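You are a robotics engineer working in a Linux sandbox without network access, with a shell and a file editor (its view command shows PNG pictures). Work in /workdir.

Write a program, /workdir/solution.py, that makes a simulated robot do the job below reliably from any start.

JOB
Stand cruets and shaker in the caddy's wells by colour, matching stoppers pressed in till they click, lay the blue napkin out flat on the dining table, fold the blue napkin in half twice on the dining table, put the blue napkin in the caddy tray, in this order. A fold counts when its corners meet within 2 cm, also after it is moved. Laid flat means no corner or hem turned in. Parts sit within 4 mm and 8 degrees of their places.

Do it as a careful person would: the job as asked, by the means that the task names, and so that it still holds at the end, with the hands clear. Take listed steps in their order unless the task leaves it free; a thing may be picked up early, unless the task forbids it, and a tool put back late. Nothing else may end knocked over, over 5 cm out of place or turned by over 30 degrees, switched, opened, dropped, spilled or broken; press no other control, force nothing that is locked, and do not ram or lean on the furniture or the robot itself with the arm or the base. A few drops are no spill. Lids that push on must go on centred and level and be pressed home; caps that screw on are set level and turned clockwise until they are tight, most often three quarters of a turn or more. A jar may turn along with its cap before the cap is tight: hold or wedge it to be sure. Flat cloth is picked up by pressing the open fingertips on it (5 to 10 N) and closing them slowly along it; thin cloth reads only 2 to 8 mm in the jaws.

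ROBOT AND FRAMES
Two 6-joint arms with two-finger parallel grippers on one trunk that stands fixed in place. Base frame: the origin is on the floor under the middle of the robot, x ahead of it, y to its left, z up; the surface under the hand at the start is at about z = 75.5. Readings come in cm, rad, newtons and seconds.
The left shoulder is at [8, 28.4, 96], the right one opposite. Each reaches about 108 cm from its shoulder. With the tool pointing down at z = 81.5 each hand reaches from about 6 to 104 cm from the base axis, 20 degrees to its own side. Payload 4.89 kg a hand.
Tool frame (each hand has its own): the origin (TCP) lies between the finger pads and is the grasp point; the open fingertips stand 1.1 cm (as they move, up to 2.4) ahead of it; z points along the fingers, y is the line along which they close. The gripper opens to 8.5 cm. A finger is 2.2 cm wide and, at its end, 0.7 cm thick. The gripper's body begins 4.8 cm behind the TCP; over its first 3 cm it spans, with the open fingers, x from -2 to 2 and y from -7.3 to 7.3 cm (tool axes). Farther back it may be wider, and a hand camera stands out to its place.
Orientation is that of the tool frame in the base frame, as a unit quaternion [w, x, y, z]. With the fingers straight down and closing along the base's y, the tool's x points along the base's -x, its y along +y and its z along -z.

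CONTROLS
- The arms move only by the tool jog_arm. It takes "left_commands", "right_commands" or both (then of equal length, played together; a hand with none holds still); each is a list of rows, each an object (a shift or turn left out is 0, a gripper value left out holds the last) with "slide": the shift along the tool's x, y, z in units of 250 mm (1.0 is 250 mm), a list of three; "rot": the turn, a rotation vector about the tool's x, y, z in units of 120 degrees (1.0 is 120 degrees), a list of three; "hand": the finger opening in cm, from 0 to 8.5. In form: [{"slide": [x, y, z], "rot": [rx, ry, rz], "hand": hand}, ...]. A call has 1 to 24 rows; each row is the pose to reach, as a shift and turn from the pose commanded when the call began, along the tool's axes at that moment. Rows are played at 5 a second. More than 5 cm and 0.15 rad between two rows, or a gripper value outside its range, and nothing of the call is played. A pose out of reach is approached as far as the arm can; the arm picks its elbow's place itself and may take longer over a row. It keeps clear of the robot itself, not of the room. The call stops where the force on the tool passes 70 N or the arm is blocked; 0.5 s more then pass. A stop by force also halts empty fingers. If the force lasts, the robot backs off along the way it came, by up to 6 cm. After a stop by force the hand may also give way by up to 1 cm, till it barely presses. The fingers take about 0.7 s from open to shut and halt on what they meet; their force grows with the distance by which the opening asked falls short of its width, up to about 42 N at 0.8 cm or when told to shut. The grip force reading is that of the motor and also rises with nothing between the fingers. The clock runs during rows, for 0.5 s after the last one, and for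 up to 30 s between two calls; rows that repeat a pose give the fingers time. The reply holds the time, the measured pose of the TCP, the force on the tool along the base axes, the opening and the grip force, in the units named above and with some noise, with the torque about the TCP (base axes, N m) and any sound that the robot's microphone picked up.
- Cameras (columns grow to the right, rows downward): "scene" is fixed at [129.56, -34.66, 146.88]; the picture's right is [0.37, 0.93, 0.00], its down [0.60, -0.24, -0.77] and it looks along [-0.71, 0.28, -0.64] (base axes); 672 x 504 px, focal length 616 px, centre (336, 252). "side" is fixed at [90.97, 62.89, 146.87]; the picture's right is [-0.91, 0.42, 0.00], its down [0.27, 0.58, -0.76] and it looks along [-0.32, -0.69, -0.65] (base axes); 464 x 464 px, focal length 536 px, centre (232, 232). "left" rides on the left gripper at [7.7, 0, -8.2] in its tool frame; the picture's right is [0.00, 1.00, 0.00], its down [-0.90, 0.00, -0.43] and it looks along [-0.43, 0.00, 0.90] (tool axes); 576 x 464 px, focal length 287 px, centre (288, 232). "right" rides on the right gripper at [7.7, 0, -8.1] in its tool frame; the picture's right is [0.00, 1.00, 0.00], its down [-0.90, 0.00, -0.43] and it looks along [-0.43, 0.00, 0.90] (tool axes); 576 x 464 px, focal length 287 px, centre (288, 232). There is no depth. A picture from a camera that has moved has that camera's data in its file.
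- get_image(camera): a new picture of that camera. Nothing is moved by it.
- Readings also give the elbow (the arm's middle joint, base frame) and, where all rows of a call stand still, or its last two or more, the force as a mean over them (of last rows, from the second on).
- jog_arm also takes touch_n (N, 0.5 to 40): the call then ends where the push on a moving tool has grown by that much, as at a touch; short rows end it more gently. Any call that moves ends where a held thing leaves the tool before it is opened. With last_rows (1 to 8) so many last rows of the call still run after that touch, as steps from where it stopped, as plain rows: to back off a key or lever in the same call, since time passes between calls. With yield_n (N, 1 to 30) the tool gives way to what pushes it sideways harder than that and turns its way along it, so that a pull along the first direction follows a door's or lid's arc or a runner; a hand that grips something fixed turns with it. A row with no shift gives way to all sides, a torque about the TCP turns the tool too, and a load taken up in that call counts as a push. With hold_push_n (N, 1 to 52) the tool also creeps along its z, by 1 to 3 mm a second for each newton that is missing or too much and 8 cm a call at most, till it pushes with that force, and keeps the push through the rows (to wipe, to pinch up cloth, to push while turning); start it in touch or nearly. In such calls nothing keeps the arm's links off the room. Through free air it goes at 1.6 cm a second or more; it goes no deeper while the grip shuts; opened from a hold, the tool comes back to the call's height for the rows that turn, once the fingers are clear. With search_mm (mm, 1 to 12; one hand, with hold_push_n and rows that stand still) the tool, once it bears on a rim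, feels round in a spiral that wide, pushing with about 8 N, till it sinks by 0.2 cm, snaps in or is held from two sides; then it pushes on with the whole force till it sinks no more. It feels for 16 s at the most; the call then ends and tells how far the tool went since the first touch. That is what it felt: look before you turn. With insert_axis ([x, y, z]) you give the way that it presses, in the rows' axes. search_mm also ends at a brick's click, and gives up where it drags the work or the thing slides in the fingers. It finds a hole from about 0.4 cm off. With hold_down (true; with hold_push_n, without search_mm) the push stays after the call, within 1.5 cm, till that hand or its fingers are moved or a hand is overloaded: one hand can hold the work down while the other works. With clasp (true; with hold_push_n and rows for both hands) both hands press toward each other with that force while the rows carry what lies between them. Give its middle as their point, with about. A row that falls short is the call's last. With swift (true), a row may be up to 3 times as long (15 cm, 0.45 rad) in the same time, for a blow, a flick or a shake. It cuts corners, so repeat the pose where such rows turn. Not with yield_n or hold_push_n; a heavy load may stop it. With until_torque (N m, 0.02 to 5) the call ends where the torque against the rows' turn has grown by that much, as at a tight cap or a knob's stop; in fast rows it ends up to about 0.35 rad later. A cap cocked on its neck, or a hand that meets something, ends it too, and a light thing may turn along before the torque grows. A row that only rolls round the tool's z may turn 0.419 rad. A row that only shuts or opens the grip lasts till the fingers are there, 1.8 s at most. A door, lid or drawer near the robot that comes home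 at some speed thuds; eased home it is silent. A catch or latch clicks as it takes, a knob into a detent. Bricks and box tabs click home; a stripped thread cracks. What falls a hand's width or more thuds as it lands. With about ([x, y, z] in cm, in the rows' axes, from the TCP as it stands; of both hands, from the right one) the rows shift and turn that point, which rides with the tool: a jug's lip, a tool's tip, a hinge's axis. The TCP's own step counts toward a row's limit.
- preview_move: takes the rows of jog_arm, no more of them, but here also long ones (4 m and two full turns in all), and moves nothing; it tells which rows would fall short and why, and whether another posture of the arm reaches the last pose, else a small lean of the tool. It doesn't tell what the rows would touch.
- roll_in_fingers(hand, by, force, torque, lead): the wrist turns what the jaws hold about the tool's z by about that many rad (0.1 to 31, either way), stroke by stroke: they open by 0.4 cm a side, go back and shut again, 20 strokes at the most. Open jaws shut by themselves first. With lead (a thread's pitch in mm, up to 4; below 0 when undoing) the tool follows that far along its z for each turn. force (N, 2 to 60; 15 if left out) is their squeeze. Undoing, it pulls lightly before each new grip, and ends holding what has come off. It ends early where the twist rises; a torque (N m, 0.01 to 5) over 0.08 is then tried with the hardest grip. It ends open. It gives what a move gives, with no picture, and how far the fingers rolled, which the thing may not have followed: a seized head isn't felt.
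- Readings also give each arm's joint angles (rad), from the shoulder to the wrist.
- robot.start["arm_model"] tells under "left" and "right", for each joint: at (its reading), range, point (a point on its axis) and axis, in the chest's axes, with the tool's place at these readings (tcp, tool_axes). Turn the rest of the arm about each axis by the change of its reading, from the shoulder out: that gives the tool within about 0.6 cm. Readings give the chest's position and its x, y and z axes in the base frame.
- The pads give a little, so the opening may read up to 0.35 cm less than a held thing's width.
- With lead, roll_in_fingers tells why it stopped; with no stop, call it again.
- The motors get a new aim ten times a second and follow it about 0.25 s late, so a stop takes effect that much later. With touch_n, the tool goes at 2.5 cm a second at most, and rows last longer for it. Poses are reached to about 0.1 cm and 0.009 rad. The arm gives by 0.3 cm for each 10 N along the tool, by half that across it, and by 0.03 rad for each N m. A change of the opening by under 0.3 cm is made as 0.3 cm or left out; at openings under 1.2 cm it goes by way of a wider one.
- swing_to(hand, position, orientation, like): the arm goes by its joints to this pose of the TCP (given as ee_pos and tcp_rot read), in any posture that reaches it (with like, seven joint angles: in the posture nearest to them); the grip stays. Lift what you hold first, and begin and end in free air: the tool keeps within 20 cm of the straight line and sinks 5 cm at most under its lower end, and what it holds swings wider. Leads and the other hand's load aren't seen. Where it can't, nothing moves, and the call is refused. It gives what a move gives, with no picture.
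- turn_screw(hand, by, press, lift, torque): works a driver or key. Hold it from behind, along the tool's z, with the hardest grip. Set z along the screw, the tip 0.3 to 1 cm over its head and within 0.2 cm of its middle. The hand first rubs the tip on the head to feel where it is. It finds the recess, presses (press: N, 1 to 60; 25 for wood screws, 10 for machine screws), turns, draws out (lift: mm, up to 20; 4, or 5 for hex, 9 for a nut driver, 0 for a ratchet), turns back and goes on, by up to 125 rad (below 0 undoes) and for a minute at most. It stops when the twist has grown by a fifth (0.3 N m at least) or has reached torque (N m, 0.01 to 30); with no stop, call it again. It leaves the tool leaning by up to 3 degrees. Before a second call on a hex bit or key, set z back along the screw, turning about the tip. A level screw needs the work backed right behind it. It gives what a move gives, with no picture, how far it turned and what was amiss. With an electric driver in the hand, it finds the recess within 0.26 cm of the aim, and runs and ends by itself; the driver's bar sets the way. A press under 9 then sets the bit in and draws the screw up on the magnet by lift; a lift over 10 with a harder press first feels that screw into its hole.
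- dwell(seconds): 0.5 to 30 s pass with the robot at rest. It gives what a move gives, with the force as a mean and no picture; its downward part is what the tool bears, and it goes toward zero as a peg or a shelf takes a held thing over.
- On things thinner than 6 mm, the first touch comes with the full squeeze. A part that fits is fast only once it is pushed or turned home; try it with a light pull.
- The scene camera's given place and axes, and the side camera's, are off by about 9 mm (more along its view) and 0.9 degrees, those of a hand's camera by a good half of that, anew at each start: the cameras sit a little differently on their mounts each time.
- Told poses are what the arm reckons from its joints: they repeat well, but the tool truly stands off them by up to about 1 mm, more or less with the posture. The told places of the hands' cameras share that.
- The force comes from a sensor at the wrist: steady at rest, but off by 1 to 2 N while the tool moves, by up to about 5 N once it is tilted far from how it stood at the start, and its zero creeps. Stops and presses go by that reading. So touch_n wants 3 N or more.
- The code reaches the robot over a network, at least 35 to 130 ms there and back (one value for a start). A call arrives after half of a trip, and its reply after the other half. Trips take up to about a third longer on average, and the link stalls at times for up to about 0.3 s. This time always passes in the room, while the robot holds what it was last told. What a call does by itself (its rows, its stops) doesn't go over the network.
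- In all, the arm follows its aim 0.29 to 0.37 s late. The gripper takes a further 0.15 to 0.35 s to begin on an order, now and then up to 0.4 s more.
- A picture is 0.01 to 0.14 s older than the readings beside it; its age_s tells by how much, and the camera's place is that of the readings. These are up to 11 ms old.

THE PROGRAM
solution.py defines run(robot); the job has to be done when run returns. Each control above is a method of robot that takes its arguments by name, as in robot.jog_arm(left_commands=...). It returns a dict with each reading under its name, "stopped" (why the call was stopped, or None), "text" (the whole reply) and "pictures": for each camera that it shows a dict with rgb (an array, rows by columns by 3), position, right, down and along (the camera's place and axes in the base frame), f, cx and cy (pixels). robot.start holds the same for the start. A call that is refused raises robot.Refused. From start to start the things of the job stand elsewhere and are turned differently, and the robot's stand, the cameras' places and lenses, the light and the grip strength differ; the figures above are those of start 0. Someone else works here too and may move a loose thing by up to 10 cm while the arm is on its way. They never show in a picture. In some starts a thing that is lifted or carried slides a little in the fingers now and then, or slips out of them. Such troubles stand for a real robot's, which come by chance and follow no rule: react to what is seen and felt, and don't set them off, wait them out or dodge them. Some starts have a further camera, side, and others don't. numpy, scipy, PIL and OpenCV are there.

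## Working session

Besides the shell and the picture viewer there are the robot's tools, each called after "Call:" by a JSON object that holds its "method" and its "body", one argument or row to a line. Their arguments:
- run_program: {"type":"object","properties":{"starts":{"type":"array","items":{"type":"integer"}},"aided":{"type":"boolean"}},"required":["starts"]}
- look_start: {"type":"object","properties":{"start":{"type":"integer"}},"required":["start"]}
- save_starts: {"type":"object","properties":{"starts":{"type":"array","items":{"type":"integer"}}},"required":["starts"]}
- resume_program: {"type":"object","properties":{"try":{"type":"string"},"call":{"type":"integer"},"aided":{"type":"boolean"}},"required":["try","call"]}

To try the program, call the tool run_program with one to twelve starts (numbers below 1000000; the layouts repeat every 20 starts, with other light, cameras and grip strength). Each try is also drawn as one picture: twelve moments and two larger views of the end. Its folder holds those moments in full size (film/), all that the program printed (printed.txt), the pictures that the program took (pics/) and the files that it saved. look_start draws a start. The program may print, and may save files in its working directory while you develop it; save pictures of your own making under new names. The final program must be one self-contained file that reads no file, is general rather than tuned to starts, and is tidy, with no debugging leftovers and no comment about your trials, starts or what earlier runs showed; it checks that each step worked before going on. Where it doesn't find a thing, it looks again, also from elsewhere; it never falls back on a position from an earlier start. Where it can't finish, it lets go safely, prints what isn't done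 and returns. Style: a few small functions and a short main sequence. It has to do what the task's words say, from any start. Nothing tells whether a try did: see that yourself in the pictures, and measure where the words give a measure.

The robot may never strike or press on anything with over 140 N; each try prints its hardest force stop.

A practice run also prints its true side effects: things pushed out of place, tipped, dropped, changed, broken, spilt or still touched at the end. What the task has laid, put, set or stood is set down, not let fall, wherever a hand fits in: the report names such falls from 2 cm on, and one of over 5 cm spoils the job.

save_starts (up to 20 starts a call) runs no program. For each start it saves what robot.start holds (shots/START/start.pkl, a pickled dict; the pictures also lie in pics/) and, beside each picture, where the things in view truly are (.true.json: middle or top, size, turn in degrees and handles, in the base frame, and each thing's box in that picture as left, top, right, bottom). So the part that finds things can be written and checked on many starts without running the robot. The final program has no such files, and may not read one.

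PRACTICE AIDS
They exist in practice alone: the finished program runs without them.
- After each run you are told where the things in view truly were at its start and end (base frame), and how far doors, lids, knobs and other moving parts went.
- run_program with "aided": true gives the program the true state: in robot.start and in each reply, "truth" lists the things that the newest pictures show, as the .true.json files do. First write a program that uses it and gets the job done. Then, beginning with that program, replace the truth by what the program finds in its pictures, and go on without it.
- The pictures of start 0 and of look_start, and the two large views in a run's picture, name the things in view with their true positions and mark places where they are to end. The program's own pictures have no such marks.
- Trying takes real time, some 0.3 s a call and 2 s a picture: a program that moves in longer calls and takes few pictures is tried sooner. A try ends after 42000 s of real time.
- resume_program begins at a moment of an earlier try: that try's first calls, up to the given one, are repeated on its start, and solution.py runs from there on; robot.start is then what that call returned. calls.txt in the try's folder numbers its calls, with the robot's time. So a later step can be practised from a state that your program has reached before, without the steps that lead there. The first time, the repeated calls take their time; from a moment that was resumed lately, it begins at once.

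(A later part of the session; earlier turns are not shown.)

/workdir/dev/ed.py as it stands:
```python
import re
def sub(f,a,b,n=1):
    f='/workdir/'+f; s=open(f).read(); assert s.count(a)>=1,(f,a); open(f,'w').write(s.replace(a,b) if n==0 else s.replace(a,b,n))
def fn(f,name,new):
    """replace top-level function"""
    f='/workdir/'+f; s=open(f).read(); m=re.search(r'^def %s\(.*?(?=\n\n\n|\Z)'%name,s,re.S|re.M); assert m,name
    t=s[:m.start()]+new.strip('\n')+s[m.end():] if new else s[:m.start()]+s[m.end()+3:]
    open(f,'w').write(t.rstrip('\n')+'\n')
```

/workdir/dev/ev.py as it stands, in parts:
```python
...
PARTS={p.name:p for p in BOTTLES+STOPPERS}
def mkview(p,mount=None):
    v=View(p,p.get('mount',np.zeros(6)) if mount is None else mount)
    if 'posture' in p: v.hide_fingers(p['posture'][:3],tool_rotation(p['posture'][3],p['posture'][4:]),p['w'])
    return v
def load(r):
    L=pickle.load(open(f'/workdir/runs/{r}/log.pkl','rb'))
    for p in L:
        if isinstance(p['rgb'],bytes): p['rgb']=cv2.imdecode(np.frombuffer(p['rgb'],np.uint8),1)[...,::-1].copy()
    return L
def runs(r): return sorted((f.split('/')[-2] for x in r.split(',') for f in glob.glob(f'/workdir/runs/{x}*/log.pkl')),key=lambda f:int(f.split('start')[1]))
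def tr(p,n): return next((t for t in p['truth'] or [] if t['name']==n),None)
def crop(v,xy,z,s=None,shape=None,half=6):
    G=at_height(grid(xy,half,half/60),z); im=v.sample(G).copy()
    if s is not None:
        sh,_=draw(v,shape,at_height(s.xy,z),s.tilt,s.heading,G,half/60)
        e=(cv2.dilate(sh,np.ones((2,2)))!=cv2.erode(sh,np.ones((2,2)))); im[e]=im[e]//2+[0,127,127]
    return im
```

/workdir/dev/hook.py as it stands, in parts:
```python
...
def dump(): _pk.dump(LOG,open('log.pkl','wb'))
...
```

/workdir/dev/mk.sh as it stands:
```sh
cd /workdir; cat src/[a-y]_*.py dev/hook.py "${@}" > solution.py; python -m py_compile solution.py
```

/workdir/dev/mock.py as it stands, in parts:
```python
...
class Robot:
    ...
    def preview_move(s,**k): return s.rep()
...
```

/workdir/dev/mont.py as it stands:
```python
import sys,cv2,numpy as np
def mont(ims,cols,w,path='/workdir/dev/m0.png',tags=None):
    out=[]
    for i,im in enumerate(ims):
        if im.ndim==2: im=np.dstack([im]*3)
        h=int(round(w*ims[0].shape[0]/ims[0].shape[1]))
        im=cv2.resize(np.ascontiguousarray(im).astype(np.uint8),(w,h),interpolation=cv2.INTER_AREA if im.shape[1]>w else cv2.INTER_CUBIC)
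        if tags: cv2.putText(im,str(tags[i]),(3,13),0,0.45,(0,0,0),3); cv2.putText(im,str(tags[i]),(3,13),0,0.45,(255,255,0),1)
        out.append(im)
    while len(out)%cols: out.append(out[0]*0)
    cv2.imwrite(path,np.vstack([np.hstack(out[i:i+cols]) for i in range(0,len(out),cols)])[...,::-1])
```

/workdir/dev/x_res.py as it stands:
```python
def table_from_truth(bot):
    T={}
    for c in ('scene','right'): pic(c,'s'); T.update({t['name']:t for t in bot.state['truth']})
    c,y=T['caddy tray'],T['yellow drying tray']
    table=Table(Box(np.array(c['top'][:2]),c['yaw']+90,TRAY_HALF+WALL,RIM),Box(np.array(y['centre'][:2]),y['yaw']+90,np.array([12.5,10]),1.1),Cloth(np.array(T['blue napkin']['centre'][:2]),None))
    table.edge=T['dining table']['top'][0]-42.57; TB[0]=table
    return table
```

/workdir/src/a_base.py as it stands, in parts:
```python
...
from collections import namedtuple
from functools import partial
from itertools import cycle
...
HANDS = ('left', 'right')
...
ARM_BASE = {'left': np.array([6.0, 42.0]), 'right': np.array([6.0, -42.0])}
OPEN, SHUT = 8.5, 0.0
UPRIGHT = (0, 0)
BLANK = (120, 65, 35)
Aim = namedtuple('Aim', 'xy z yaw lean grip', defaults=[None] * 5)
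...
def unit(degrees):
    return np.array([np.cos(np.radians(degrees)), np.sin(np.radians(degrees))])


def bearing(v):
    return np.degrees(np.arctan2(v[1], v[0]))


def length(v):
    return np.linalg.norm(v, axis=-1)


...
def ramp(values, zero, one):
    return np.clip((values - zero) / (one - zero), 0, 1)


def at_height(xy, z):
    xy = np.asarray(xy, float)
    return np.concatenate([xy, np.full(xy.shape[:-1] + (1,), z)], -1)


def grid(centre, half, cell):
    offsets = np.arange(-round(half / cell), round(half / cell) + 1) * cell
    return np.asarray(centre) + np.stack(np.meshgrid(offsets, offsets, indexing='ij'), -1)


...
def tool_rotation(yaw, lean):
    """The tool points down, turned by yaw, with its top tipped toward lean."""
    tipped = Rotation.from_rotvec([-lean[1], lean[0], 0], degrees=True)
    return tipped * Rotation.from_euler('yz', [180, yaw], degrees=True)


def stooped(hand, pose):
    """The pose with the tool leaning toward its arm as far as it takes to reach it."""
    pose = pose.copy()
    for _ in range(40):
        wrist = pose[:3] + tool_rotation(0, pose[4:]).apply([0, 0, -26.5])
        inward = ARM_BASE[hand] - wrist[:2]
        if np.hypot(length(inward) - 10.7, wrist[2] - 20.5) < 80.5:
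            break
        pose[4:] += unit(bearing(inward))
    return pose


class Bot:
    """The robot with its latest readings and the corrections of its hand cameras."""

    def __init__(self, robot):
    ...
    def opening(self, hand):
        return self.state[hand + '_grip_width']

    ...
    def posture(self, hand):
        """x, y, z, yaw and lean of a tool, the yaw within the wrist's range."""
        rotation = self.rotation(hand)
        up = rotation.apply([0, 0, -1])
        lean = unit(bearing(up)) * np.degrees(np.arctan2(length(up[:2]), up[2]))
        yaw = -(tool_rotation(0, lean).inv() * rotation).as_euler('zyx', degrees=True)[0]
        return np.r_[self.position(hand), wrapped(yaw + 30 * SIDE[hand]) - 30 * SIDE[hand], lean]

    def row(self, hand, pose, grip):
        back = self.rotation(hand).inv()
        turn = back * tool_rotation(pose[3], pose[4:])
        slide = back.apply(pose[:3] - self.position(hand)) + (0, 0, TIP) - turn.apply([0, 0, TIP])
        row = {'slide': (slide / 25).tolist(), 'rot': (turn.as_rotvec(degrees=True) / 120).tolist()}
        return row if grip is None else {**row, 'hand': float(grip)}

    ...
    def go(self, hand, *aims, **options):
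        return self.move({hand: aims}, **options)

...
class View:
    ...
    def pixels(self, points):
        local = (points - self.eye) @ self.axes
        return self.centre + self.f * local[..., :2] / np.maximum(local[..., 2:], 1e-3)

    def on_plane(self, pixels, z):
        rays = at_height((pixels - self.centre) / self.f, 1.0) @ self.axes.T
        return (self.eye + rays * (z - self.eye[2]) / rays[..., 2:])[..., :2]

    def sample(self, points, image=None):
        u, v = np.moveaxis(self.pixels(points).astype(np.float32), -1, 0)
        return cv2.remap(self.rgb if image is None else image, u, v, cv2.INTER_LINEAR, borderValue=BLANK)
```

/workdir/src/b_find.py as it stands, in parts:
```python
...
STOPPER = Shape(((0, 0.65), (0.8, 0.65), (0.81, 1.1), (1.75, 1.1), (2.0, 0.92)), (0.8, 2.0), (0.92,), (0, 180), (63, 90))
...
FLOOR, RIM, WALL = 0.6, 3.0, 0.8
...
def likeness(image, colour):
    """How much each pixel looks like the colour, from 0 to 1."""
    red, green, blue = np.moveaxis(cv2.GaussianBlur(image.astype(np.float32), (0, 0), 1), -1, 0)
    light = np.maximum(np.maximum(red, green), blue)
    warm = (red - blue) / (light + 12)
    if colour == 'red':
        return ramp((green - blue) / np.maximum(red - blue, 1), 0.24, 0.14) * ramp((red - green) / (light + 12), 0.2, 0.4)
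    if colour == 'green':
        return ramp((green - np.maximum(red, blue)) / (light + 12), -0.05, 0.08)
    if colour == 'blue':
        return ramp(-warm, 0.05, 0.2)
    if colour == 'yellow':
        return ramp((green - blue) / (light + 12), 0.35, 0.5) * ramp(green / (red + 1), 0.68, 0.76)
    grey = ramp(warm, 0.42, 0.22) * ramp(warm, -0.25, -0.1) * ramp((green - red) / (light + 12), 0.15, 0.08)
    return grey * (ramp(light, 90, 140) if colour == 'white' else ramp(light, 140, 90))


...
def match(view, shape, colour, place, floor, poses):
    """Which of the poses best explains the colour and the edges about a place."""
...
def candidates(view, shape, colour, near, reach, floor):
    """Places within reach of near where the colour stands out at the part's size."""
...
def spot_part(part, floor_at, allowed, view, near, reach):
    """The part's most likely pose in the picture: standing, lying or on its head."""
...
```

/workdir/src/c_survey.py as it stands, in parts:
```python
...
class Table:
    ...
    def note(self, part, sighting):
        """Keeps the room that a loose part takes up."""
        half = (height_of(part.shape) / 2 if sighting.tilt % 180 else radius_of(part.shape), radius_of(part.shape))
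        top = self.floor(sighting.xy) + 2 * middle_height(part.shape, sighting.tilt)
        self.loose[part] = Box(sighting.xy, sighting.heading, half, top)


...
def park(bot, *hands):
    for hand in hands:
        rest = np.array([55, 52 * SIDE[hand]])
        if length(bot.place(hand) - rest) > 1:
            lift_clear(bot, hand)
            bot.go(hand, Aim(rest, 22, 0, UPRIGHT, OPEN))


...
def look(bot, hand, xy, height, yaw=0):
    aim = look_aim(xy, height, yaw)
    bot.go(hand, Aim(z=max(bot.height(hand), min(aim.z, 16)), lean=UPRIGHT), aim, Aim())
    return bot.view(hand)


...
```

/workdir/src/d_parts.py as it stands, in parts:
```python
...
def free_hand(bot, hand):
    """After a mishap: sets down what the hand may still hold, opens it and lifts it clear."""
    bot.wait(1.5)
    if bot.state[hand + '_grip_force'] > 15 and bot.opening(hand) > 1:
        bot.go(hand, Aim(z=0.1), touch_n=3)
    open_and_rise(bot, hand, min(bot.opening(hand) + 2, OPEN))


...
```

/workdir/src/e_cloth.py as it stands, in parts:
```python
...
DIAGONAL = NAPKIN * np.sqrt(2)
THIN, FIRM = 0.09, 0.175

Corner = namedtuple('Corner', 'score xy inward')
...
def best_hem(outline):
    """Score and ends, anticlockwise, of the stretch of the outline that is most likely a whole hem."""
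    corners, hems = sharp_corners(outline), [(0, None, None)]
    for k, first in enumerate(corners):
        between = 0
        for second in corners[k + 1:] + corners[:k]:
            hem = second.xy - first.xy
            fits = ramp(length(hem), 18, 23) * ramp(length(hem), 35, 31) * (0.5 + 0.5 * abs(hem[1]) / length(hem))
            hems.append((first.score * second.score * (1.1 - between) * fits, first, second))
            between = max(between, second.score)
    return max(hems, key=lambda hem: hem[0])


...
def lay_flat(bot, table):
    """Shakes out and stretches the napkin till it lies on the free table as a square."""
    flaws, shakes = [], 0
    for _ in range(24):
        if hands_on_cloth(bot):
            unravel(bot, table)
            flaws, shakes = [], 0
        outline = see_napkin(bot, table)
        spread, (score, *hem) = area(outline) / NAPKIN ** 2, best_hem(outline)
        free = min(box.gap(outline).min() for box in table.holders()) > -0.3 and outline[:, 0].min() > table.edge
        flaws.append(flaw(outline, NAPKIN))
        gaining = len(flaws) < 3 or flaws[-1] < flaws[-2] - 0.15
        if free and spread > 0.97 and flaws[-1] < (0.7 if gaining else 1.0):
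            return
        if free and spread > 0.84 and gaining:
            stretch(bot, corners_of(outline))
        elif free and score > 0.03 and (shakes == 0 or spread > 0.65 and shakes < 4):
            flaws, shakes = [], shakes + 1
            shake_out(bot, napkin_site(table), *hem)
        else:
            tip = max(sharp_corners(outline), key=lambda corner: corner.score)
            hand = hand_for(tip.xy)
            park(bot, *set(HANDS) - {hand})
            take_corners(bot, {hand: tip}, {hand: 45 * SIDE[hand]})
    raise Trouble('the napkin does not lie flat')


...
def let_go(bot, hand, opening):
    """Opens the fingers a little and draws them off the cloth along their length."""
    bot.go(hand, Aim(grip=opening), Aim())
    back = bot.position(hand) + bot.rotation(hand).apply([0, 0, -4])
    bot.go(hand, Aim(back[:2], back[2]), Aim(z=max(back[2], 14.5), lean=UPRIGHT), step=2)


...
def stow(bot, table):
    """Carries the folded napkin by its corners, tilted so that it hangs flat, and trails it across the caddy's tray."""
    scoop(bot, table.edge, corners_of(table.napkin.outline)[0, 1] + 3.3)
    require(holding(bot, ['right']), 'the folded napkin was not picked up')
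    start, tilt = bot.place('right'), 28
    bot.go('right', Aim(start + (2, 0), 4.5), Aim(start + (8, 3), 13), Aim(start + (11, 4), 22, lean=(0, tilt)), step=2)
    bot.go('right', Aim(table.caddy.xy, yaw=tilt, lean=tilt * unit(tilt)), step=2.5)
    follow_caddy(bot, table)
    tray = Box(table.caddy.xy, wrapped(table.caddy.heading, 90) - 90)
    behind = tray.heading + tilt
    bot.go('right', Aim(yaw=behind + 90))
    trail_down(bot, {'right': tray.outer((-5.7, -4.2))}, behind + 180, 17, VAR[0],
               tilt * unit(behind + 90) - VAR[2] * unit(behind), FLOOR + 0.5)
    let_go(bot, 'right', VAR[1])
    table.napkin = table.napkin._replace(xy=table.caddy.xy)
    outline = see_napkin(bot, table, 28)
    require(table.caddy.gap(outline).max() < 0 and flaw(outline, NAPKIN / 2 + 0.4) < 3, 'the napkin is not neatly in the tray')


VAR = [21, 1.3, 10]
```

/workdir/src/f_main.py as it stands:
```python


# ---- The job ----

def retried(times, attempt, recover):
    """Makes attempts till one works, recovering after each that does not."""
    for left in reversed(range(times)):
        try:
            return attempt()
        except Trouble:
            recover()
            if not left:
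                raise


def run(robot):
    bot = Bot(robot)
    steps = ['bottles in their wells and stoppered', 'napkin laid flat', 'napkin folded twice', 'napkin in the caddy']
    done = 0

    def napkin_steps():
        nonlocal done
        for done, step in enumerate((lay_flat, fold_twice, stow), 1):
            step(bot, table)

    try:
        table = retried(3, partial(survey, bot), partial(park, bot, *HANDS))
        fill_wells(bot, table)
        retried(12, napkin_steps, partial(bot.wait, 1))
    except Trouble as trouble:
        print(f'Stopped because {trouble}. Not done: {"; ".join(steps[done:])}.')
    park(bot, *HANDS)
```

```bash
cd /workdir/dev; cat > x_prev.py <<'E'
import re
def run(robot):
    bot=Bot(robot); table=table_from_truth(bot)
    p=bot.posture('right')
    def pv(q):
        rows=[bot.row('right',np.array(w,float),None) for w in ([p[0]+4,p[1],10,p[3],-20,0],[50,q[1],12,0,0,0],[50,q[1],12,q[3],0,0],[47,q[1],10]+q[3:],[q[0],q[1],10]+q[3:],q)]
        return robot.preview_move(right_commands=rows)['text'][:260]
    for q in ([38,-8,-1.7,90,-42,0],[42.5,-8,-1.7,90,-42,0],[42.5,-23,-1.7,90,-42,0],[42.5,-25,-1.7,90,-42,0],[42.5,-27,-1.7,90,-42,0]): print(q,pv(q))
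    dump()
E
sh mk.sh dev/x_res.py dev/x_prev.py
```

```text
(no output)
```

Call:
{"method": "resume_program", "body": {
  "try": "043_start13",
  "call": 136,
  "aided": true
}}

```text
start 13: the program ran to its end; ended at 322 s after 7 calls; force stops 0; side effects: blue napkin is still touched; picture: runs/046_start13/film.png
truly, at the start (base frame, cm): table caddy middle [64.7, -46.7, 77.0], turned -91.0 degrees; soy cruet middle [65.7, 12.1, 80.0], turned -94.0 degrees; vinegar cruet middle [73.7, 20.6, 80.0], turned -94.0 degrees; chili cruet middle [73.2, 11.6, 80.0], turned -94.0 degrees; sesame shaker middle [66.2, 21.0, 79.2], turned -94.0 degrees; black stopper middle [58.8, 22.5, 77.0], turned -94.0 degrees; white stopper middle [58.1, 11.5, 77.0], turned -94.0 degrees; red stopper middle [58.5, 17.0, 77.0], turned -94.0 degrees; blue napkin middle [66.5, -12.8, 77.4], its own corners [[57.6, -19.1, 75.7], [60.0, -10.1, 75.6], [64.3, 1.4, 77.3], [77.2, -18.6, 75.6]], 33% lying open; dining table top [85.0, -15.0, 75.5], turned 90.0 degrees; caddy tray top [61.6, -46.6, 76.1], turned -91.0 degrees; yellow drying tray middle [65.5, 16.6, 76.0], turned -94.0 degrees
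truly, at the end (base frame, cm): table caddy middle [64.7, -46.7, 77.0], turned -91.0 degrees; soy cruet middle [65.7, 12.1, 80.0], turned -94.0 degrees; vinegar cruet middle [73.7, 20.6, 80.0], turned -94.0 degrees; chili cruet middle [73.2, 11.6, 80.0], turned -94.0 degrees; sesame shaker middle [66.2, 21.0, 79.2], turned -94.0 degrees; black stopper middle [58.8, 22.5, 77.0], turned -94.0 degrees; white stopper middle [58.1, 11.5, 77.0], turned -94.0 degrees; red stopper middle [58.5, 17.0, 77.0], turned -94.0 degrees; blue napkin middle [48.2, -19.2, 76.0], its own corners [[41.6, -26.7, 75.7], [41.4, -25.3, 77.8], [41.7, -26.4, 77.6], [41.6, -26.3, 75.2]], 26% lying open; dining table top [85.0, -15.0, 75.5], turned 90.0 degrees; caddy tray top [61.6, -46.6, 76.1], turned -91.0 degrees; yellow drying tray middle [65.5, 16.6, 76.0], turned -94.0 degrees
[38, -8, -1.7, 90, -42, 0] right hand would fall short: row 3, 4, 5, 6 (row 3: joint 6 at its end (1 is at the shoulder); short by 0.2 cm and 2.199 rad; another posture of the arm reaches the last pose)
[42.5, -8, -1.7, 90, -42, 0] right hand would fall short: row 3, 4, 5, 6 (row 3: joint 6 at its end (1 is at the shoulder); short by 0.2 cm and 2.199 rad; another posture of the arm reaches the last pose)
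[42.5, -23, -1.7, 90, -42, 0] right hand would fall short: row 3, 4, 5, 6 (row 3: joint 6 at its end (1 is at the shoulder); short by 0.1 cm and 1.92 rad; another posture of the arm reaches the last pose)
[42.5, -25, -1.7, 90, -42, 0] right hand would fall short: row 3, 4, 5, 6 (row 3: joint 6 at its end (1 is at the shoulder); short by 0.1 cm and 1.885 rad; no clear posture reaches the last pose from here; it does with the tool turned by [0.0, -0.262, 0.0] rad about the base axes)
[42.5, -27, -1.7, 90, -42, 0] right hand would fall short: row 3, 4, 5, 6 (row 3: joint 6 at its end (1 is at the shoulder); short by 0.2 cm and 1.833 rad; no clear posture reaches the last pose from here; it does with the tool turned by [0.0, -0.262, 0.0] rad about the base axes)
```

```bash
cd /workdir/dev; cat ev.py; ls ../runs | sed 's/_start.*//' | uniq -c | tr '\n' ' '; ls ../runs/037_start2; cat ../runs/037_start2/printed.txt | tail -5; df -h /workdir | tail -1; nproc
```

```text
import sys,pickle,glob,time; sys.path.insert(0,'/workdir/dev')
from mont import *
import os
for f in sorted(glob.glob('/workdir/src/[a-y]_*.py')): exec(compile(open(f).read(),f,'exec'))
cv2.setNumThreads(1)
PARTS={p.name:p for p in BOTTLES+STOPPERS}
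def mkview(p,mount=None):
    v=View(p,p.get('mount',np.zeros(6)) if mount is None else mount)
    if 'posture' in p: v.hide_fingers(p['posture'][:3],tool_rotation(p['posture'][3],p['posture'][4:]),p['w'])
    return v
def load(r):
    L=pickle.load(open(f'/workdir/runs/{r}/log.pkl','rb'))
    for p in L:
        if isinstance(p['rgb'],bytes): p['rgb']=cv2.imdecode(np.frombuffer(p['rgb'],np.uint8),1)[...,::-1].copy()
    return L
def runs(r): return sorted((f.split('/')[-2] for x in r.split(',') for f in glob.glob(f'/workdir/runs/{x}*/log.pkl')),key=lambda f:int(f.split('start')[1]))
def tr(p,n): return next((t for t in p['truth'] or [] if t['name']==n),None)
def crop(v,xy,z,s=None,shape=None,half=6):
    G=at_height(grid(xy,half,half/60),z); im=v.sample(G).copy()
    if s is not None:
        sh,_=draw(v,shape,at_height(s.xy,z),s.tilt,s.heading,G,half/60)
        e=(cv2.dilate(sh,np.ones((2,2)))!=cv2.erode(sh,np.ones((2,2)))); im[e]=im[e]//2+[0,127,127]
    return im
      1 002       1 003       1 004       1 005       1 006       1 007       1 008       1 009       1 010       1 011       1 012       1 013       1 014       6 015       1 016       1 017       8 018       8 019       7 020       6 021       4 022       6 023       4 024       5 025       7 026       4 027       6 028       6 029       4 030       1 031       4 032       1 033       1 034       1 035       2 036      12 037       9 038       8 039       8 040      12 041      10 042      12 043       1 044       1 045       1 046 calls.txt
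film.png
notes.txt
printed.txt
solution.py
Stopped because the black stopper was not found. Not done: bottles in their wells and stoppered; napkin laid flat; napkin folded twice; napkin in the caddy.
/dev/vda        252G  3.5G   78G   5% /
2
```

```bash
cd /workdir/dev; cat > t8.py <<'E'
import pickle,glob,numpy as np
for f in sorted(glob.glob('/workdir/runs/0[23][0-9]_*/log.pkl')+glob.glob('/workdir/runs/04[0-3]_*/log.pkl')):
    try: L=pickle.load(open(f,'rb'))
    except Exception as e: continue
    last={}; out=[]
    for p in L:
        if not isinstance(p,dict): continue
        for t in p.get('truth') or []:
            n=t['name']
            if n not in('table caddy','yellow drying tray'): continue
            c=np.array(t['centre'][:2])
            if n in last and np.linalg.norm(c-last[n][0])>1.5: out.append((p.get('n'),n,(c-last[n][0]).round(1).tolist(),round(t['yaw']-last[n][1])))
            last[n]=(c,t['yaw'])
    if out: print(f.split('/')[-2],out)
E
python t8.py; grep -n "black stopper" ../runs/037_start2/notes.txt | cut -c1-200; tail -12 ../runs/037_start2/notes.txt | cut -c1-200
```

```text
032_start0 [(None, 'table caddy', [-8.6, -3.4], 1)]
24: 261 black stopper left 0.53 [67.23, 32.86] 0 0 ([0.03, 0.06], 0)
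25: 264 TROUBLE the black stopper is not in the fingers
26: 328 TROUBLE the black stopper was not found
 190    in True 0.0 [0.05, 0.02] 
 197 white stopper left 0.65 [67.23, 21.86] 0 0 ([0.13, 0.06], 0)
 210 white stopper right 0.71 [68.52, -17.69] 0 0 ([0.12, 0.11], 0)
 220    in True 0.18 [0.01, 0.03] 
 222    press snap
 229 red stopper left 0.53 [67.18, 27.32] 0 0 ([-0.02, 0.02], 0)
 242 red stopper right 0.61 [68.85, -17.75] 0 0 ([0.15, 0.05], 0)
 250    in True 0.12 [-0.02, 0.03] 
 254    press snap
 261 black stopper left 0.53 [67.23, 32.86] 0 0 ([0.03, 0.06], 0)
 264 TROUBLE the black stopper is not in the fingers
 328 TROUBLE the black stopper was not found
```

```bash
cd /workdir/dev; cat > t9.py <<'E'
from ev import *
L=load('037_start2'); ims=[];T=[]
for p in L:
    if p['n']>=259:
        t=tr(p,'black stopper')
        if t and len(ims)<8:
            v=mkview(p); part=PARTS['black stopper']; xy=np.array(t['centre'][:2])
            s=spot_part(part,lambda q:0.55,lambda q:length(q-xy)<3,v,xy,13)
            print(p['n'],p['cam'],np.round(t['centre'],1),t['tilt'],t['yaw'],None if s is None else (round(float(s.score),2),(s.xy-xy).round(2),s.tilt,s.heading))
            ims.append(crop(v,xy,1.3,s,STOPPER,5)); T.append(str(p['n']))
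mont(ims,4,240,tags=T)
E
python t9.py
```

```text
Traceback (most recent call last):
  File "/workdir/dev/t9.py", line 2, in <module>
    L=load('037_start2'); ims=[];T=[]
  File "/workdir/dev/ev.py", line 12, in load
    L=pickle.load(open(f'/workdir/runs/{r}/log.pkl','rb'))
                  ~~~~^^^^^^^^^^^^^^^^^^^^^^^^^^^^^^^^^^^
FileNotFoundError: [Errno 2] No such file or directory: '/workdir/runs/037_start2/log.pkl'
```

View /workdir/dev/m0.png

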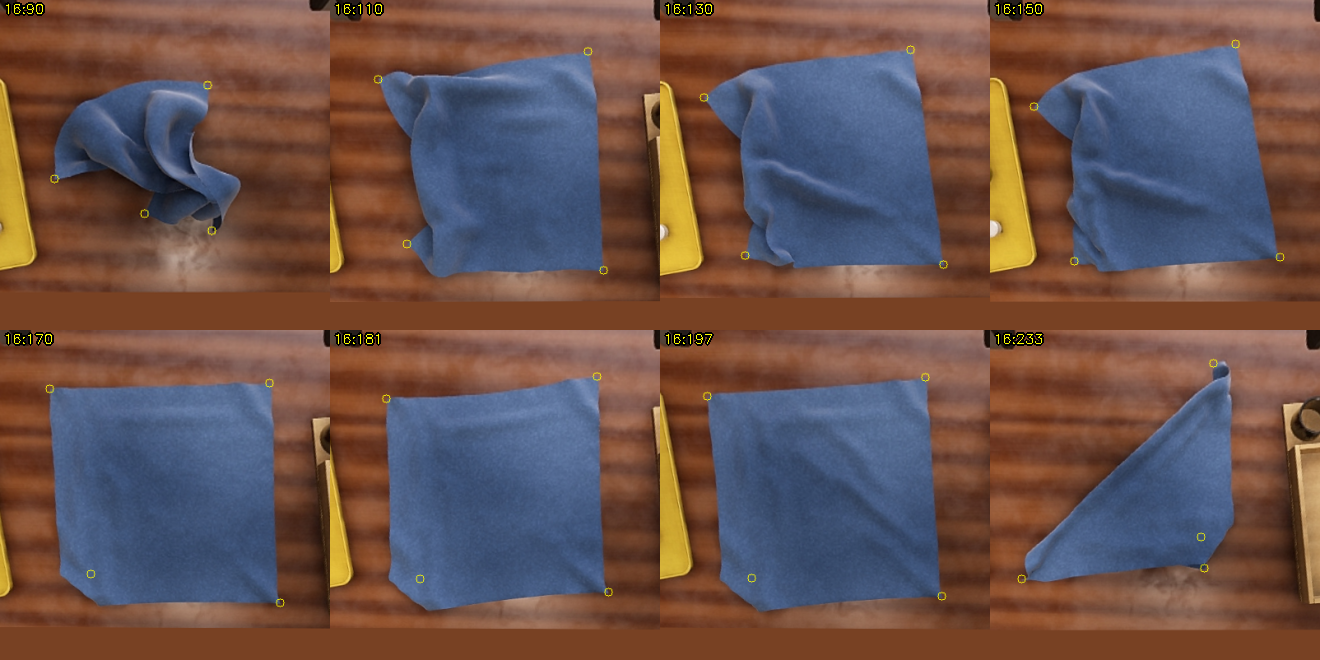

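```bash
cd /workdir/dev; cat > e42.py <<'E'
from ed import *
fn('src/a_base.py','stooped','''
def stooped(hand, pose):
    """The pose with the tool leaning toward or away from its arm as far as it takes to reach it."""
    pose = pose.copy()
    for _ in range(40):
        wrist = pose[:3] + tool_rotation(0, pose[4:]).apply([0, 0, -26.5])
        inward = ARM_BASE[hand] - wrist[:2]
        if np.hypot(length(inward) - 10.7, wrist[2] - 20.5) > 80.5:
            pose[4:] += unit(bearing(inward))
        elif length(inward) < 27.2:
            pose[4:] -= unit(bearing(inward))
        else:
            break
    return pose
''')
sub('src/e_cloth.py','''behind + 180, 17, VAR[0],
               tilt * unit(behind + 90) - VAR[2] * unit(behind), FLOOR + 0.5)
    let_go(bot, 'right', VAR[1])''','''behind + 180, 17, 21,
               tilt * unit(behind + 90) - 10 * unit(behind), FLOOR + 0.5)
    let_go(bot, 'right', 2)''')
sub('src/e_cloth.py','''


VAR = [21, 1.3, 10]''','')
sub('src/e_cloth.py','''            fits = ramp(length(hem), 18, 23) * ramp(length(hem), 35, 31) * (0.5 + 0.5 * abs(hem[1]) / length(hem))
''','''            fits = np.interp(length(hem), (18, 23, 26, 29, 31, 35), (0, 0.6, 0.65, 1, 1, 0))
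            fits *= 0.5 + 0.5 * abs(hem[1]) / length(hem)
''')
sub('src/e_cloth.py','score > 0.03 and (shakes == 0 or spread > 0.65 and shakes < 4)','score > 0.02 and (shakes == 0 or spread > 0.65 and shakes < 6)')
sub('src/a_base.py','from functools','from contextlib import suppress\nfrom functools')
sub('src/f_main.py','''    park(bot, *HANDS)''','''        for hand in HANDS:
            with suppress(Trouble):
                free_hand(bot, hand)
    for hand in HANDS:
        with suppress(Trouble):
            park(bot, hand)''')
sub('src/d_parts.py',"bot.opening(hand) > 1:\n        bot.go(hand, Aim(z=0.1), touch_n=3)","bot.opening(hand) > THIN:\n        bot.go(hand, Aim(z=0.1), touch_n=3)")
sub('src/e_cloth.py','THIN, FIRM = 0.09, 0.175\n','')
sub('src/a_base.py','OPEN, SHUT = 8.5, 0.0\n','OPEN, SHUT, THIN, FIRM = 8.5, 0.0, 0.09, 0.175\n')
E
python e42.py; tail -22 ../src/f_main.py; sed -n 255,270p ../runs/037_start2/calls.txt
cat > x_r2.py <<'E'
def run(robot):
    bot=Bot(robot); table=table_from_truth(bot)
    try:
        free_hand(bot,'left')
        note([(t['name'],np.round(t['centre'],1).tolist(),t['tilt']) for t in bot.state['truth'] if 'stopper' in t['name']])
        c=np.array([67.,32.]); 
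        for h,y in ((22,-60),(22,0),(22,60),(30,0)): look(bot,'left',c,h,y)
    finally: dump()
E
sh mk.sh dev/x_res.py dev/x_r2.py
```

```text
def run(robot):
    bot = Bot(robot)
    steps = ['bottles in their wells and stoppered', 'napkin laid flat', 'napkin folded twice', 'napkin in the caddy']
    done = 0

    def napkin_steps():
        nonlocal done
        for done, step in enumerate((lay_flat, fold_twice, stow), 1):
            step(bot, table)

    try:
        table = retried(3, partial(survey, bot), partial(park, bot, *HANDS))
        fill_wells(bot, table)
        retried(12, napkin_steps, partial(bot.wait, 1))
    except Trouble as trouble:
        print(f'Stopped because {trouble}. Not done: {"; ".join(steps[done:])}.')
        for hand in HANDS:
            with suppress(Trouble):
                free_hand(bot, hand)
    for hand in HANDS:
        with suppress(Trouble):
            park(bot, hand)
255 589.3 s jog_arm
256 590.4 s jog_arm
257 593.8 s jog_arm
258 596.3 s jog_arm
259 596.4 s get_image
260 599.8 s jog_arm
261 599.8 s get_image
262 602.9 s jog_arm
263 607.6 s jog_arm
264 609.1 s jog_arm
265 611.1 s dwell
266 612.4 s jog_arm
267 613.9 s jog_arm
268 615.8 s jog_arm
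269 615.9 s get_image
270 618.9 s jog_arm
```

Call:
{"method": "resume_program", "body": {
  "try": "037_start2",
  "call": 264,
  "aided": true
}}

```text
start 2: the program ran to its end; ended at 625 s after 13 calls; force stops 0; side effects: none; picture: runs/047_start2/film.png
truly, at the start (base frame, cm): table caddy middle [76.0, -36.0, 77.0], turned -90.0 degrees; soy cruet middle [74.6, 22.7, 80.0], turned -91.0 degrees; vinegar cruet middle [82.2, 31.7, 80.0], turned -91.0 degrees; chili cruet middle [82.1, 22.7, 80.0], turned -91.0 degrees; sesame shaker middle [74.7, 31.7, 79.2], turned -91.0 degrees; black stopper middle [67.2, 32.8, 77.0], turned -91.0 degrees; white stopper middle [67.1, 21.8, 77.0], turned -91.0 degrees; red stopper middle [67.2, 27.3, 77.0], turned -91.0 degrees; blue napkin middle [76.5, -2.9, 77.4], its own corners [[67.6, -9.1, 75.7], [70.0, -0.1, 75.6], [74.3, 11.3, 77.3], [87.2, -8.7, 75.6]], 33% lying open; dining table top [95.0, -5.0, 75.5], turned 90.0 degrees; caddy tray top [72.9, -36.0, 76.1], turned -90.0 degrees; yellow drying tray middle [74.2, 27.2, 76.0], turned -91.0 degrees
truly, at the end (base frame, cm): table caddy middle [76.3, -35.4, 77.0], turned -92.0 degrees; soy cruet middle [86.8, -28.0, 80.1], turned -93.0 degrees; vinegar cruet middle [86.7, -33.2, 80.1], turned -92.0 degrees; chili cruet middle [86.4, -38.4, 80.1], turned -91.0 degrees; sesame shaker middle [86.2, -43.6, 79.3], turned -92.0 degrees; black stopper middle [72.3, 25.5, 77.0], turned 172.0 degrees; white stopper middle [86.7, -33.2, 84.3], turned -92.0 degrees; red stopper middle [86.4, -38.4, 84.3], turned -94.0 degrees; blue napkin middle [76.5, -2.9, 77.4], its own corners [[67.6, -9.1, 75.7], [70.0, -0.1, 75.6], [74.3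, 11.3, 77.3], [87.2, -8.7, 75.6]], 33% lying open; dining table top [95.0, -5.0, 75.5], turned 90.0 degrees; caddy tray top [73.2, -35.3, 76.1], turned -92.0 degrees; yellow drying tray middle [74.2, 27.2, 76.0], turned -91.0 degrees
```

```bash
cd /workdir/dev; cat ../runs/047_start2/notes.txt; sed -i "s/037_start2/047_start2/; s/>=259/>=0/" t9.py; python t9.py
```

```text
   5 [('black stopper', [72.3, 25.5, 77.0], 180), ('white stopper', [86.7, -33.2, 84.3], 0), ('red stopper', [86.4, -38.4, 84.3], 0)]
1 scene [72.3 25.5 77. ] 180 172.0 None
2 right [72.3 25.5 77. ] 180 172.0 None
7 left [72.3 25.5 77. ] 180 172.0 None
9 left [72.3 25.5 77. ] 180 172.0 None
11 left [72.3 25.5 77. ] 180 172.0 None
13 left [72.3 25.5 77. ] 180 172.0 None
```

View /workdir/dev/m0.png

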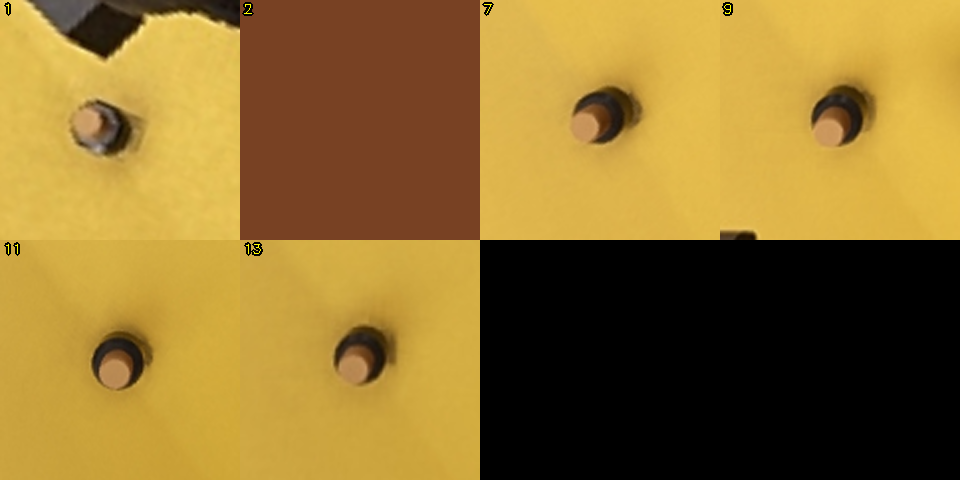

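```bash
cd /workdir/dev; cat > t10.py <<'E'
from ev import *
L=load('047_start2'); ims=[];T=[]
part=PARTS['black stopper']
for p in L[2:]:
    t=tr(p,'black stopper'); v=mkview(p); xy=np.array(t['centre'][:2])
    C=candidates(v,STOPPER,'black',xy,13,.55); print(p['n'],(C-xy).round(1).tolist())
    pl=v.on_plane(v.pixels(at_height(xy,1.5)),.55+.65)
    for poses in ([(0,0)],[(180,0)],[(63,h) for h in range(0,360,30)],[(90,h) for h in range(0,360,30)]):
        s=match(v,STOPPER,'black',pl,.55,poses); print('   ',round(float(s.score),2),(s.xy-xy).round(1),s.tilt,s.heading)
    G=at_height(grid(xy,3,.025),1.3); im=v.sample(G); ims+=[im,np.uint8(255*likeness(im,'black'))[...,None].repeat(3,2)]
    print(im[120,90:170:6].tolist())
mont(ims,4,240)
E
python t10.py
```

```text
7 [[3.2, -13.4], [-11.4, 8.0], [-11.4, -0.2]]
    0.12 [-0.4  0.5] 0 0
    0.17 [-0.2  0.1] 180 0
    0.11 [-0.2  0.3] 63 120
    0.1 [-0.3  0.6] 90 270
[[200, 148, 90], [201, 149, 91], [199, 147, 89], [204, 154, 100], [156, 107, 58], [97, 55, 17], [87, 46, 11], [80, 43, 13], [63, 37, 19], [37, 24, 15], [36, 26, 21], [34, 20, 4], [80, 56, 19], [92, 63, 9]]
9 [[2.8, -13.6]]
    0.13 [-0.5  0.3] 0 0
    0.19 [-0.2  0. ] 180 0
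    0.11 [-0.3  0.1] 63 150
    0.1 [-0.4  0.5] 90 270
[[183, 130, 75], [192, 140, 87], [189, 139, 82], [182, 131, 77], [152, 102, 53], [118, 71, 27], [98, 55, 14], [88, 47, 14], [62, 38, 19], [38, 29, 22], [32, 25, 15], [48, 28, 4], [145, 110, 44], [147, 108, 41]]
11 [[-11.2, 0.4]]
    0.17 [-0.4  0.1] 0 0
    0.24 [ 0.  -0.1] 180 0
    0.13 [-0.  0.] 63 150
    0.12 [-0.2  0.3] 90 300
[[88, 59, 37], [144, 99, 52], [157, 108, 59], [173, 125, 75], [167, 119, 71], [147, 99, 51], [131, 83, 37], [109, 64, 23], [91, 54, 25], [33, 21, 11], [30, 23, 17], [38, 23, 10], [120, 92, 41], [116, 89, 36]]
13 [[3.2, -13.6], [-11.4, 5.4]]
    0.08 [-0.4  0.2] 0 0
    0.12 [-0.2  0. ] 180 0
    0.06 [-0.2  0.1] 63 150
    0.07 [-0.3  0.5] 90 270
[[151, 115, 73], [181, 133, 83], [188, 139, 86], [188, 138, 85], [189, 140, 86], [189, 140, 90], [157, 110, 62], [110, 64, 21], [91, 52, 20], [63, 38, 20], [32, 22, 10], [33, 22, 8], [58, 34, 4], [115, 84, 35]]
```

View /workdir/dev/m0.png

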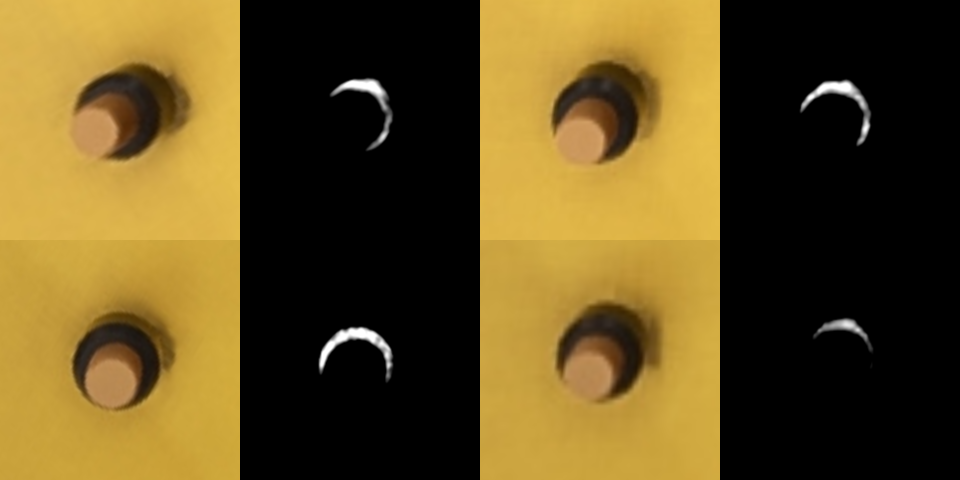

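```bash
cd /workdir/dev; cat > e43.py <<'E'
from ed import *
sub('src/b_find.py',"""    return grey * (ramp(light, 90, 140) if colour == 'white' else ramp(light, 140, 90))
""","""    if colour == 'white':
        return grey * ramp(light, 90, 140)
    return np.maximum(grey * ramp(light, 140, 90), ramp(light, 65, 45) * ramp(green / (light + 1), 0.45, 0.6) * (warm > -0.1))
""")
E
cp ../src/b_find.py /tmp/b_old.py; python e43.py; python t10.py | grep -v '^\[\['
cat > t11.py <<'E'
from ev import *
# scores of true and false sightings for a part over logged hand pictures
import re
old={}; exec(re.search(r'def likeness.*?(?=\n\n\n)',open('/tmp/b_old.py').read(),re.S).group(0),globals(),old)
new=likeness
names=sys.argv[2].split(',')
for r in runs(sys.argv[1]):
    L=[p for p in load(r) if p['cam'] in HANDS and p['tag'].startswith(('loc','survey','flat'))][::int(sys.argv[3])]
    out=[]
    for name in names:
      for lk in (old['likeness'],new):
        likeness=lk; part=PARTS[name]; T=[];F=[]
        for p in L:
            v=mkview(p); near=v.on_plane(v.centre,0); allT=[np.array(t['centre'][:2]) for t in p['truth'] if t['name'] in PARTS and t['name']!=name]
            t=tr(p,name); xy=np.array(t['centre'][:2]) if t else np.array([0,0.])
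            s=spot_part(part,lambda q:0.55,lambda q:all(length(q-o)>2.7 for o in allT) and q[0]>44,v,near,13)
            if s and length(s.xy-xy)<1.5: T.append(s.score)
            elif s: F.append((round(float(s.score),2),p['n'],s.xy.round().tolist(),s.tilt))
        out.append(f'{len(T)}:{min(T or [0]):.2f} {F}')
    print(r,len(L),' | '.join(out),flush=True)
E
timeout 550 python t11.py 043 "black stopper" 3
```

```text
7 [[2.8, -13.2], [-0.4, 0.6], [-1.0, 12.4], [-5.6, 12.4], [-11.4, 8.0], [-11.4, -0.2]]
    0.23 [-0.4  0.5] 0 0
    0.3 [-0.2  0.1] 180 0
    0.2 [-0.2  0.3] 63 120
    0.17 [-0.2  0.2] 90 120
9 [[2.6, -13.4], [-0.4, 0.4]]
    0.23 [-0.5  0.3] 0 0
    0.32 [-0.2 -0.1] 180 0
    0.19 [-0.3  0.1] 63 150
    0.17 [-0.2  0.1] 90 150
11 [[-11.2, 0.4], [-0.4, 0.4]]
    0.28 [-0.4  0.1] 0 0
    0.39 [ 0.  -0.1] 180 0
    0.21 [-0.  0.] 63 150
    0.19 [-0.1  0.1] 90 150
13 [[2.6, -13.6], [-11.4, 5.4], [-0.6, 0.6]]
    0.24 [-0.4  0.2] 0 0
    0.35 [-0.2  0. ] 180 0
    0.18 [-0.2  0.1] 63 150
    0.17 [-0.3 -0.2] 90 90
043_start2 16 6:0.46 [(0.17, 5, [87.0, -45.0], 63), (0.3, 13, [86.0, 33.0], 63), (0.5, 56, [73.0, 19.0], 63), (0.5, 62, [73.0, 19.0], 63), (0.17, 83, [87.0, -45.0], 63), (0.16, 88, [72.0, 0.0], 90)] | 6:0.46 [(0.17, 5, [87.0, -45.0], 63), (0.3, 13, [86.0, 33.0], 63), (0.5, 56, [73.0, 19.0], 63), (0.5, 62, [73.0, 19.0], 63), (0.17, 83, [87.0, -45.0], 63), (0.16, 88, [72.0, 0.0], 90)]
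043_start5 16 2:0.48 [(0.14, 5, [72.0, -50.0], 63), (0.48, 12, [63.0, 15.0], 0), (0.53, 31, [64.0, 14.0], 63), (0.5, 43, [64.0, 14.0], 63), (0.34, 55, [74.0, 27.0], 63), (0.52, 70, [63.0, 13.0], 63), (0.14, 85, [74.0, -35.0], 90)] | 2:0.48 [(0.14, 5, [72.0, -50.0], 63), (0.48, 12, [63.0, 15.0], 0), (0.53, 31, [64.0, 14.0], 63), (0.5, 43, [64.0, 14.0], 63), (0.34, 55, [74.0, 27.0], 63), (0.52, 70, [63.0, 13.0], 63), (0.14, 85, [74.0, -35.0], 90)]
043_start7 13 2:0.46 [(0.48, 13, [74.0, 25.0], 0), (0.52, 27, [72.0, 24.0], 0), (0.41, 33, [81.0, 39.0], 63), (0.54, 39, [72.0, 24.0], 0), (0.16, 51, [80.0, 40.0], 90), (0.27, 62, [83.0, 34.0], 63), (0.17, 72, [81.0, -41.0], 63)] | 2:0.46 [(0.48, 13, [74.0, 25.0], 0), (0.52, 27, [72.0, 24.0], 0), (0.41, 33, [81.0, 39.0], 63), (0.54, 39, [72.0, 24.0], 0), (0.16, 51, [80.0, 40.0], 90), (0.27, 62, [83.0, 34.0], 63), (0.17, 72, [81.0, -41.0], 63)]
043_start9 18 6:0.47 [(0.52, 31, [67.0, 9.0], 63), (0.46, 81, [64.0, 15.0], 63), (0.58, 88, [70.0, 13.0], 63), (0.14, 100, [69.0, -34.0], 63), (0.17, 111, [74.0, -38.0], 180), (0.14, 145, [75.0, -38.0], 180)] | 6:0.47 [(0.52, 31, [67.0, 9.0], 63), (0.46, 81, [64.0, 15.0], 63), (0.58, 88, [70.0, 13.0], 63), (0.14, 100, [69.0, -34.0], 63), (0.17, 111, [74.0, -38.0], 180), (0.14, 145, [75.0, -38.0], 180)]
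043_start10 15 5:0.46 [(0.19, 5, [76.0, -47.0], 63), (0.47, 13, [65.0, 21.0], 0), (0.26, 38, [74.0, 31.0], 0), (0.51, 69, [62.0, 16.0], 63), (0.15, 84, [75.0, -30.0], 180)] | 5:0.46 [(0.19, 5, [76.0, -47.0], 63), (0.47, 13, [65.0, 21.0], 0), (0.26, 38, [74.0, 31.0], 0), (0.51, 69, [62.0, 16.0], 63), (0.15, 84, [75.0, -30.0], 180)]
043_start11 17 2:0.47 [(0.41, 13, [67.0, 26.0], 0), (0.43, 19, [67.0, 26.0], 0), (0.45, 39, [66.0, 22.0], 63), (0.61, 57, [65.0, 33.0], 63), (0.23, 80, [74.0, -41.0], 63), (0.53, 85, [69.0, 30.0], 63)] | 2:0.47 [(0.41, 13, [67.0, 26.0], 0), (0.43, 19, [67.0, 26.0], 0), (0.45, 39, [66.0, 22.0], 63), (0.61, 57, [65.0, 33.0], 63), (0.23, 80, [74.0, -41.0], 63), (0.53, 85, [69.0, 30.0], 63)]
043_start13 14 5:0.46 [(0.2, 5, [75.0, -56.0], 63), (0.31, 13, [78.0, 21.0], 63), (0.47, 35, [76.0, 24.0], 63), (0.5, 60, [70.0, 12.0], 63), (0.17, 72, [76.0, -39.0], 63), (0.18, 83, [75.0, -56.0], 90), (0.15, 117, [75.0, -38.0], 90)] | 5:0.46 [(0.2, 5, [75.0, -56.0], 63), (0.31, 13, [78.0, 21.0], 63), (0.47, 35, [76.0, 24.0], 63), (0.5, 60, [70.0, 12.0], 63), (0.17, 72, [76.0, -39.0], 63), (0.18, 83, [75.0, -56.0], 90), (0.15, 117, [75.0, -38.0], 90)]
043_start15 16 4:0.45 [(0.2, 5, [77.0, -56.0], 90), (0.33, 13, [78.0, 22.0], 63), (0.48, 58, [65.0, 8.0], 63), (0.52, 64, [64.0, 8.0], 63), (0.44, 80, [75.0, 26.0], 63), (0.23, 86, [77.0, -54.0], 90), (0.15, 91, [62.0, -10.0], 63), (0.17, 125, [72.0, -37.0], 63)] | 4:0.45 [(0.2, 5, [77.0, -56.0], 90), (0.33, 13, [78.0, 22.0], 63), (0.48, 58, [65.0, 8.0], 63), (0.52, 64, [64.0, 8.0], 63), (0.44, 80, [75.0, 26.0], 63), (0.23, 86, [77.0, -54.0], 90), (0.15, 91, [62.0, -10.0], 63), (0.17, 125, [72.0, -37.0], 63)]
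043_start16 19 3:0.43 [(0.18, 5, [73.0, -48.0], 63), (0.24, 13, [74.0, 29.0], 63), (0.53, 39, [67.0, 14.0], 63), (0.53, 63, [67.0, 14.0], 63), (0.49, 70, [66.0, 14.0], 63), (0.15, 85, [77.0, -49.0], 63)] | 3:0.43 [(0.18, 5, [73.0, -48.0], 63), (0.24, 13, [74.0, 29.0], 63), (0.53, 39, [67.0, 14.0], 63), (0.53, 63, [67.0, 14.0], 63), (0.49, 70, [66.0, 14.0], 63), (0.15, 85, [77.0, -49.0], 63)]
043_start17 18 7:0.50 [(0.22, 13, [78.0, 34.0], 63), (0.19, 57, [63.0, 24.0], 63), (0.49, 63, [70.0, 23.0], 63), (0.15, 73, [77.0, -31.0], 90)] | 7:0.50 [(0.22, 13, [78.0, 34.0], 63), (0.19, 57, [63.0, 24.0], 63), (0.49, 63, [70.0, 23.0], 63), (0.15, 73, [77.0, -31.0], 90)]
043_start18 15 5:0.40 [(0.19, 5, [76.0, -35.0], 63), (0.53, 50, [66.0, 31.0], 0), (0.44, 62, [66.0, 30.0], 63), (0.14, 66, [77.0, -20.0], 90), (0.16, 111, [76.0, -16.0], 63)] | 5:0.40 [(0.19, 5, [76.0, -35.0], 63), (0.53, 50, [66.0, 31.0], 0), (0.44, 62, [66.0, 30.0], 63), (0.14, 66, [77.0, -20.0], 90), (0.16, 111, [76.0, -16.0], 63)]
043_start19 13 4:0.44 [(0.27, 13, [76.0, 34.0], 63), (0.39, 33, [74.0, 36.0], 63), (0.33, 62, [76.0, 31.0], 63), (0.15, 66, [75.0, -46.0], 90), (0.16, 72, [72.0, -30.0], 63), (0.19, 77, [59.0, -10.0], 90)] | 4:0.44 [(0.27, 13, [76.0, 34.0], 63), (0.39, 33, [74.0, 36.0], 63), (0.33, 62, [76.0, 31.0], 63), (0.15, 66, [75.0, -46.0], 90), (0.16, 72, [72.0, -30.0], 63), (0.19, 77, [59.0, -10.0], 90)]
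```

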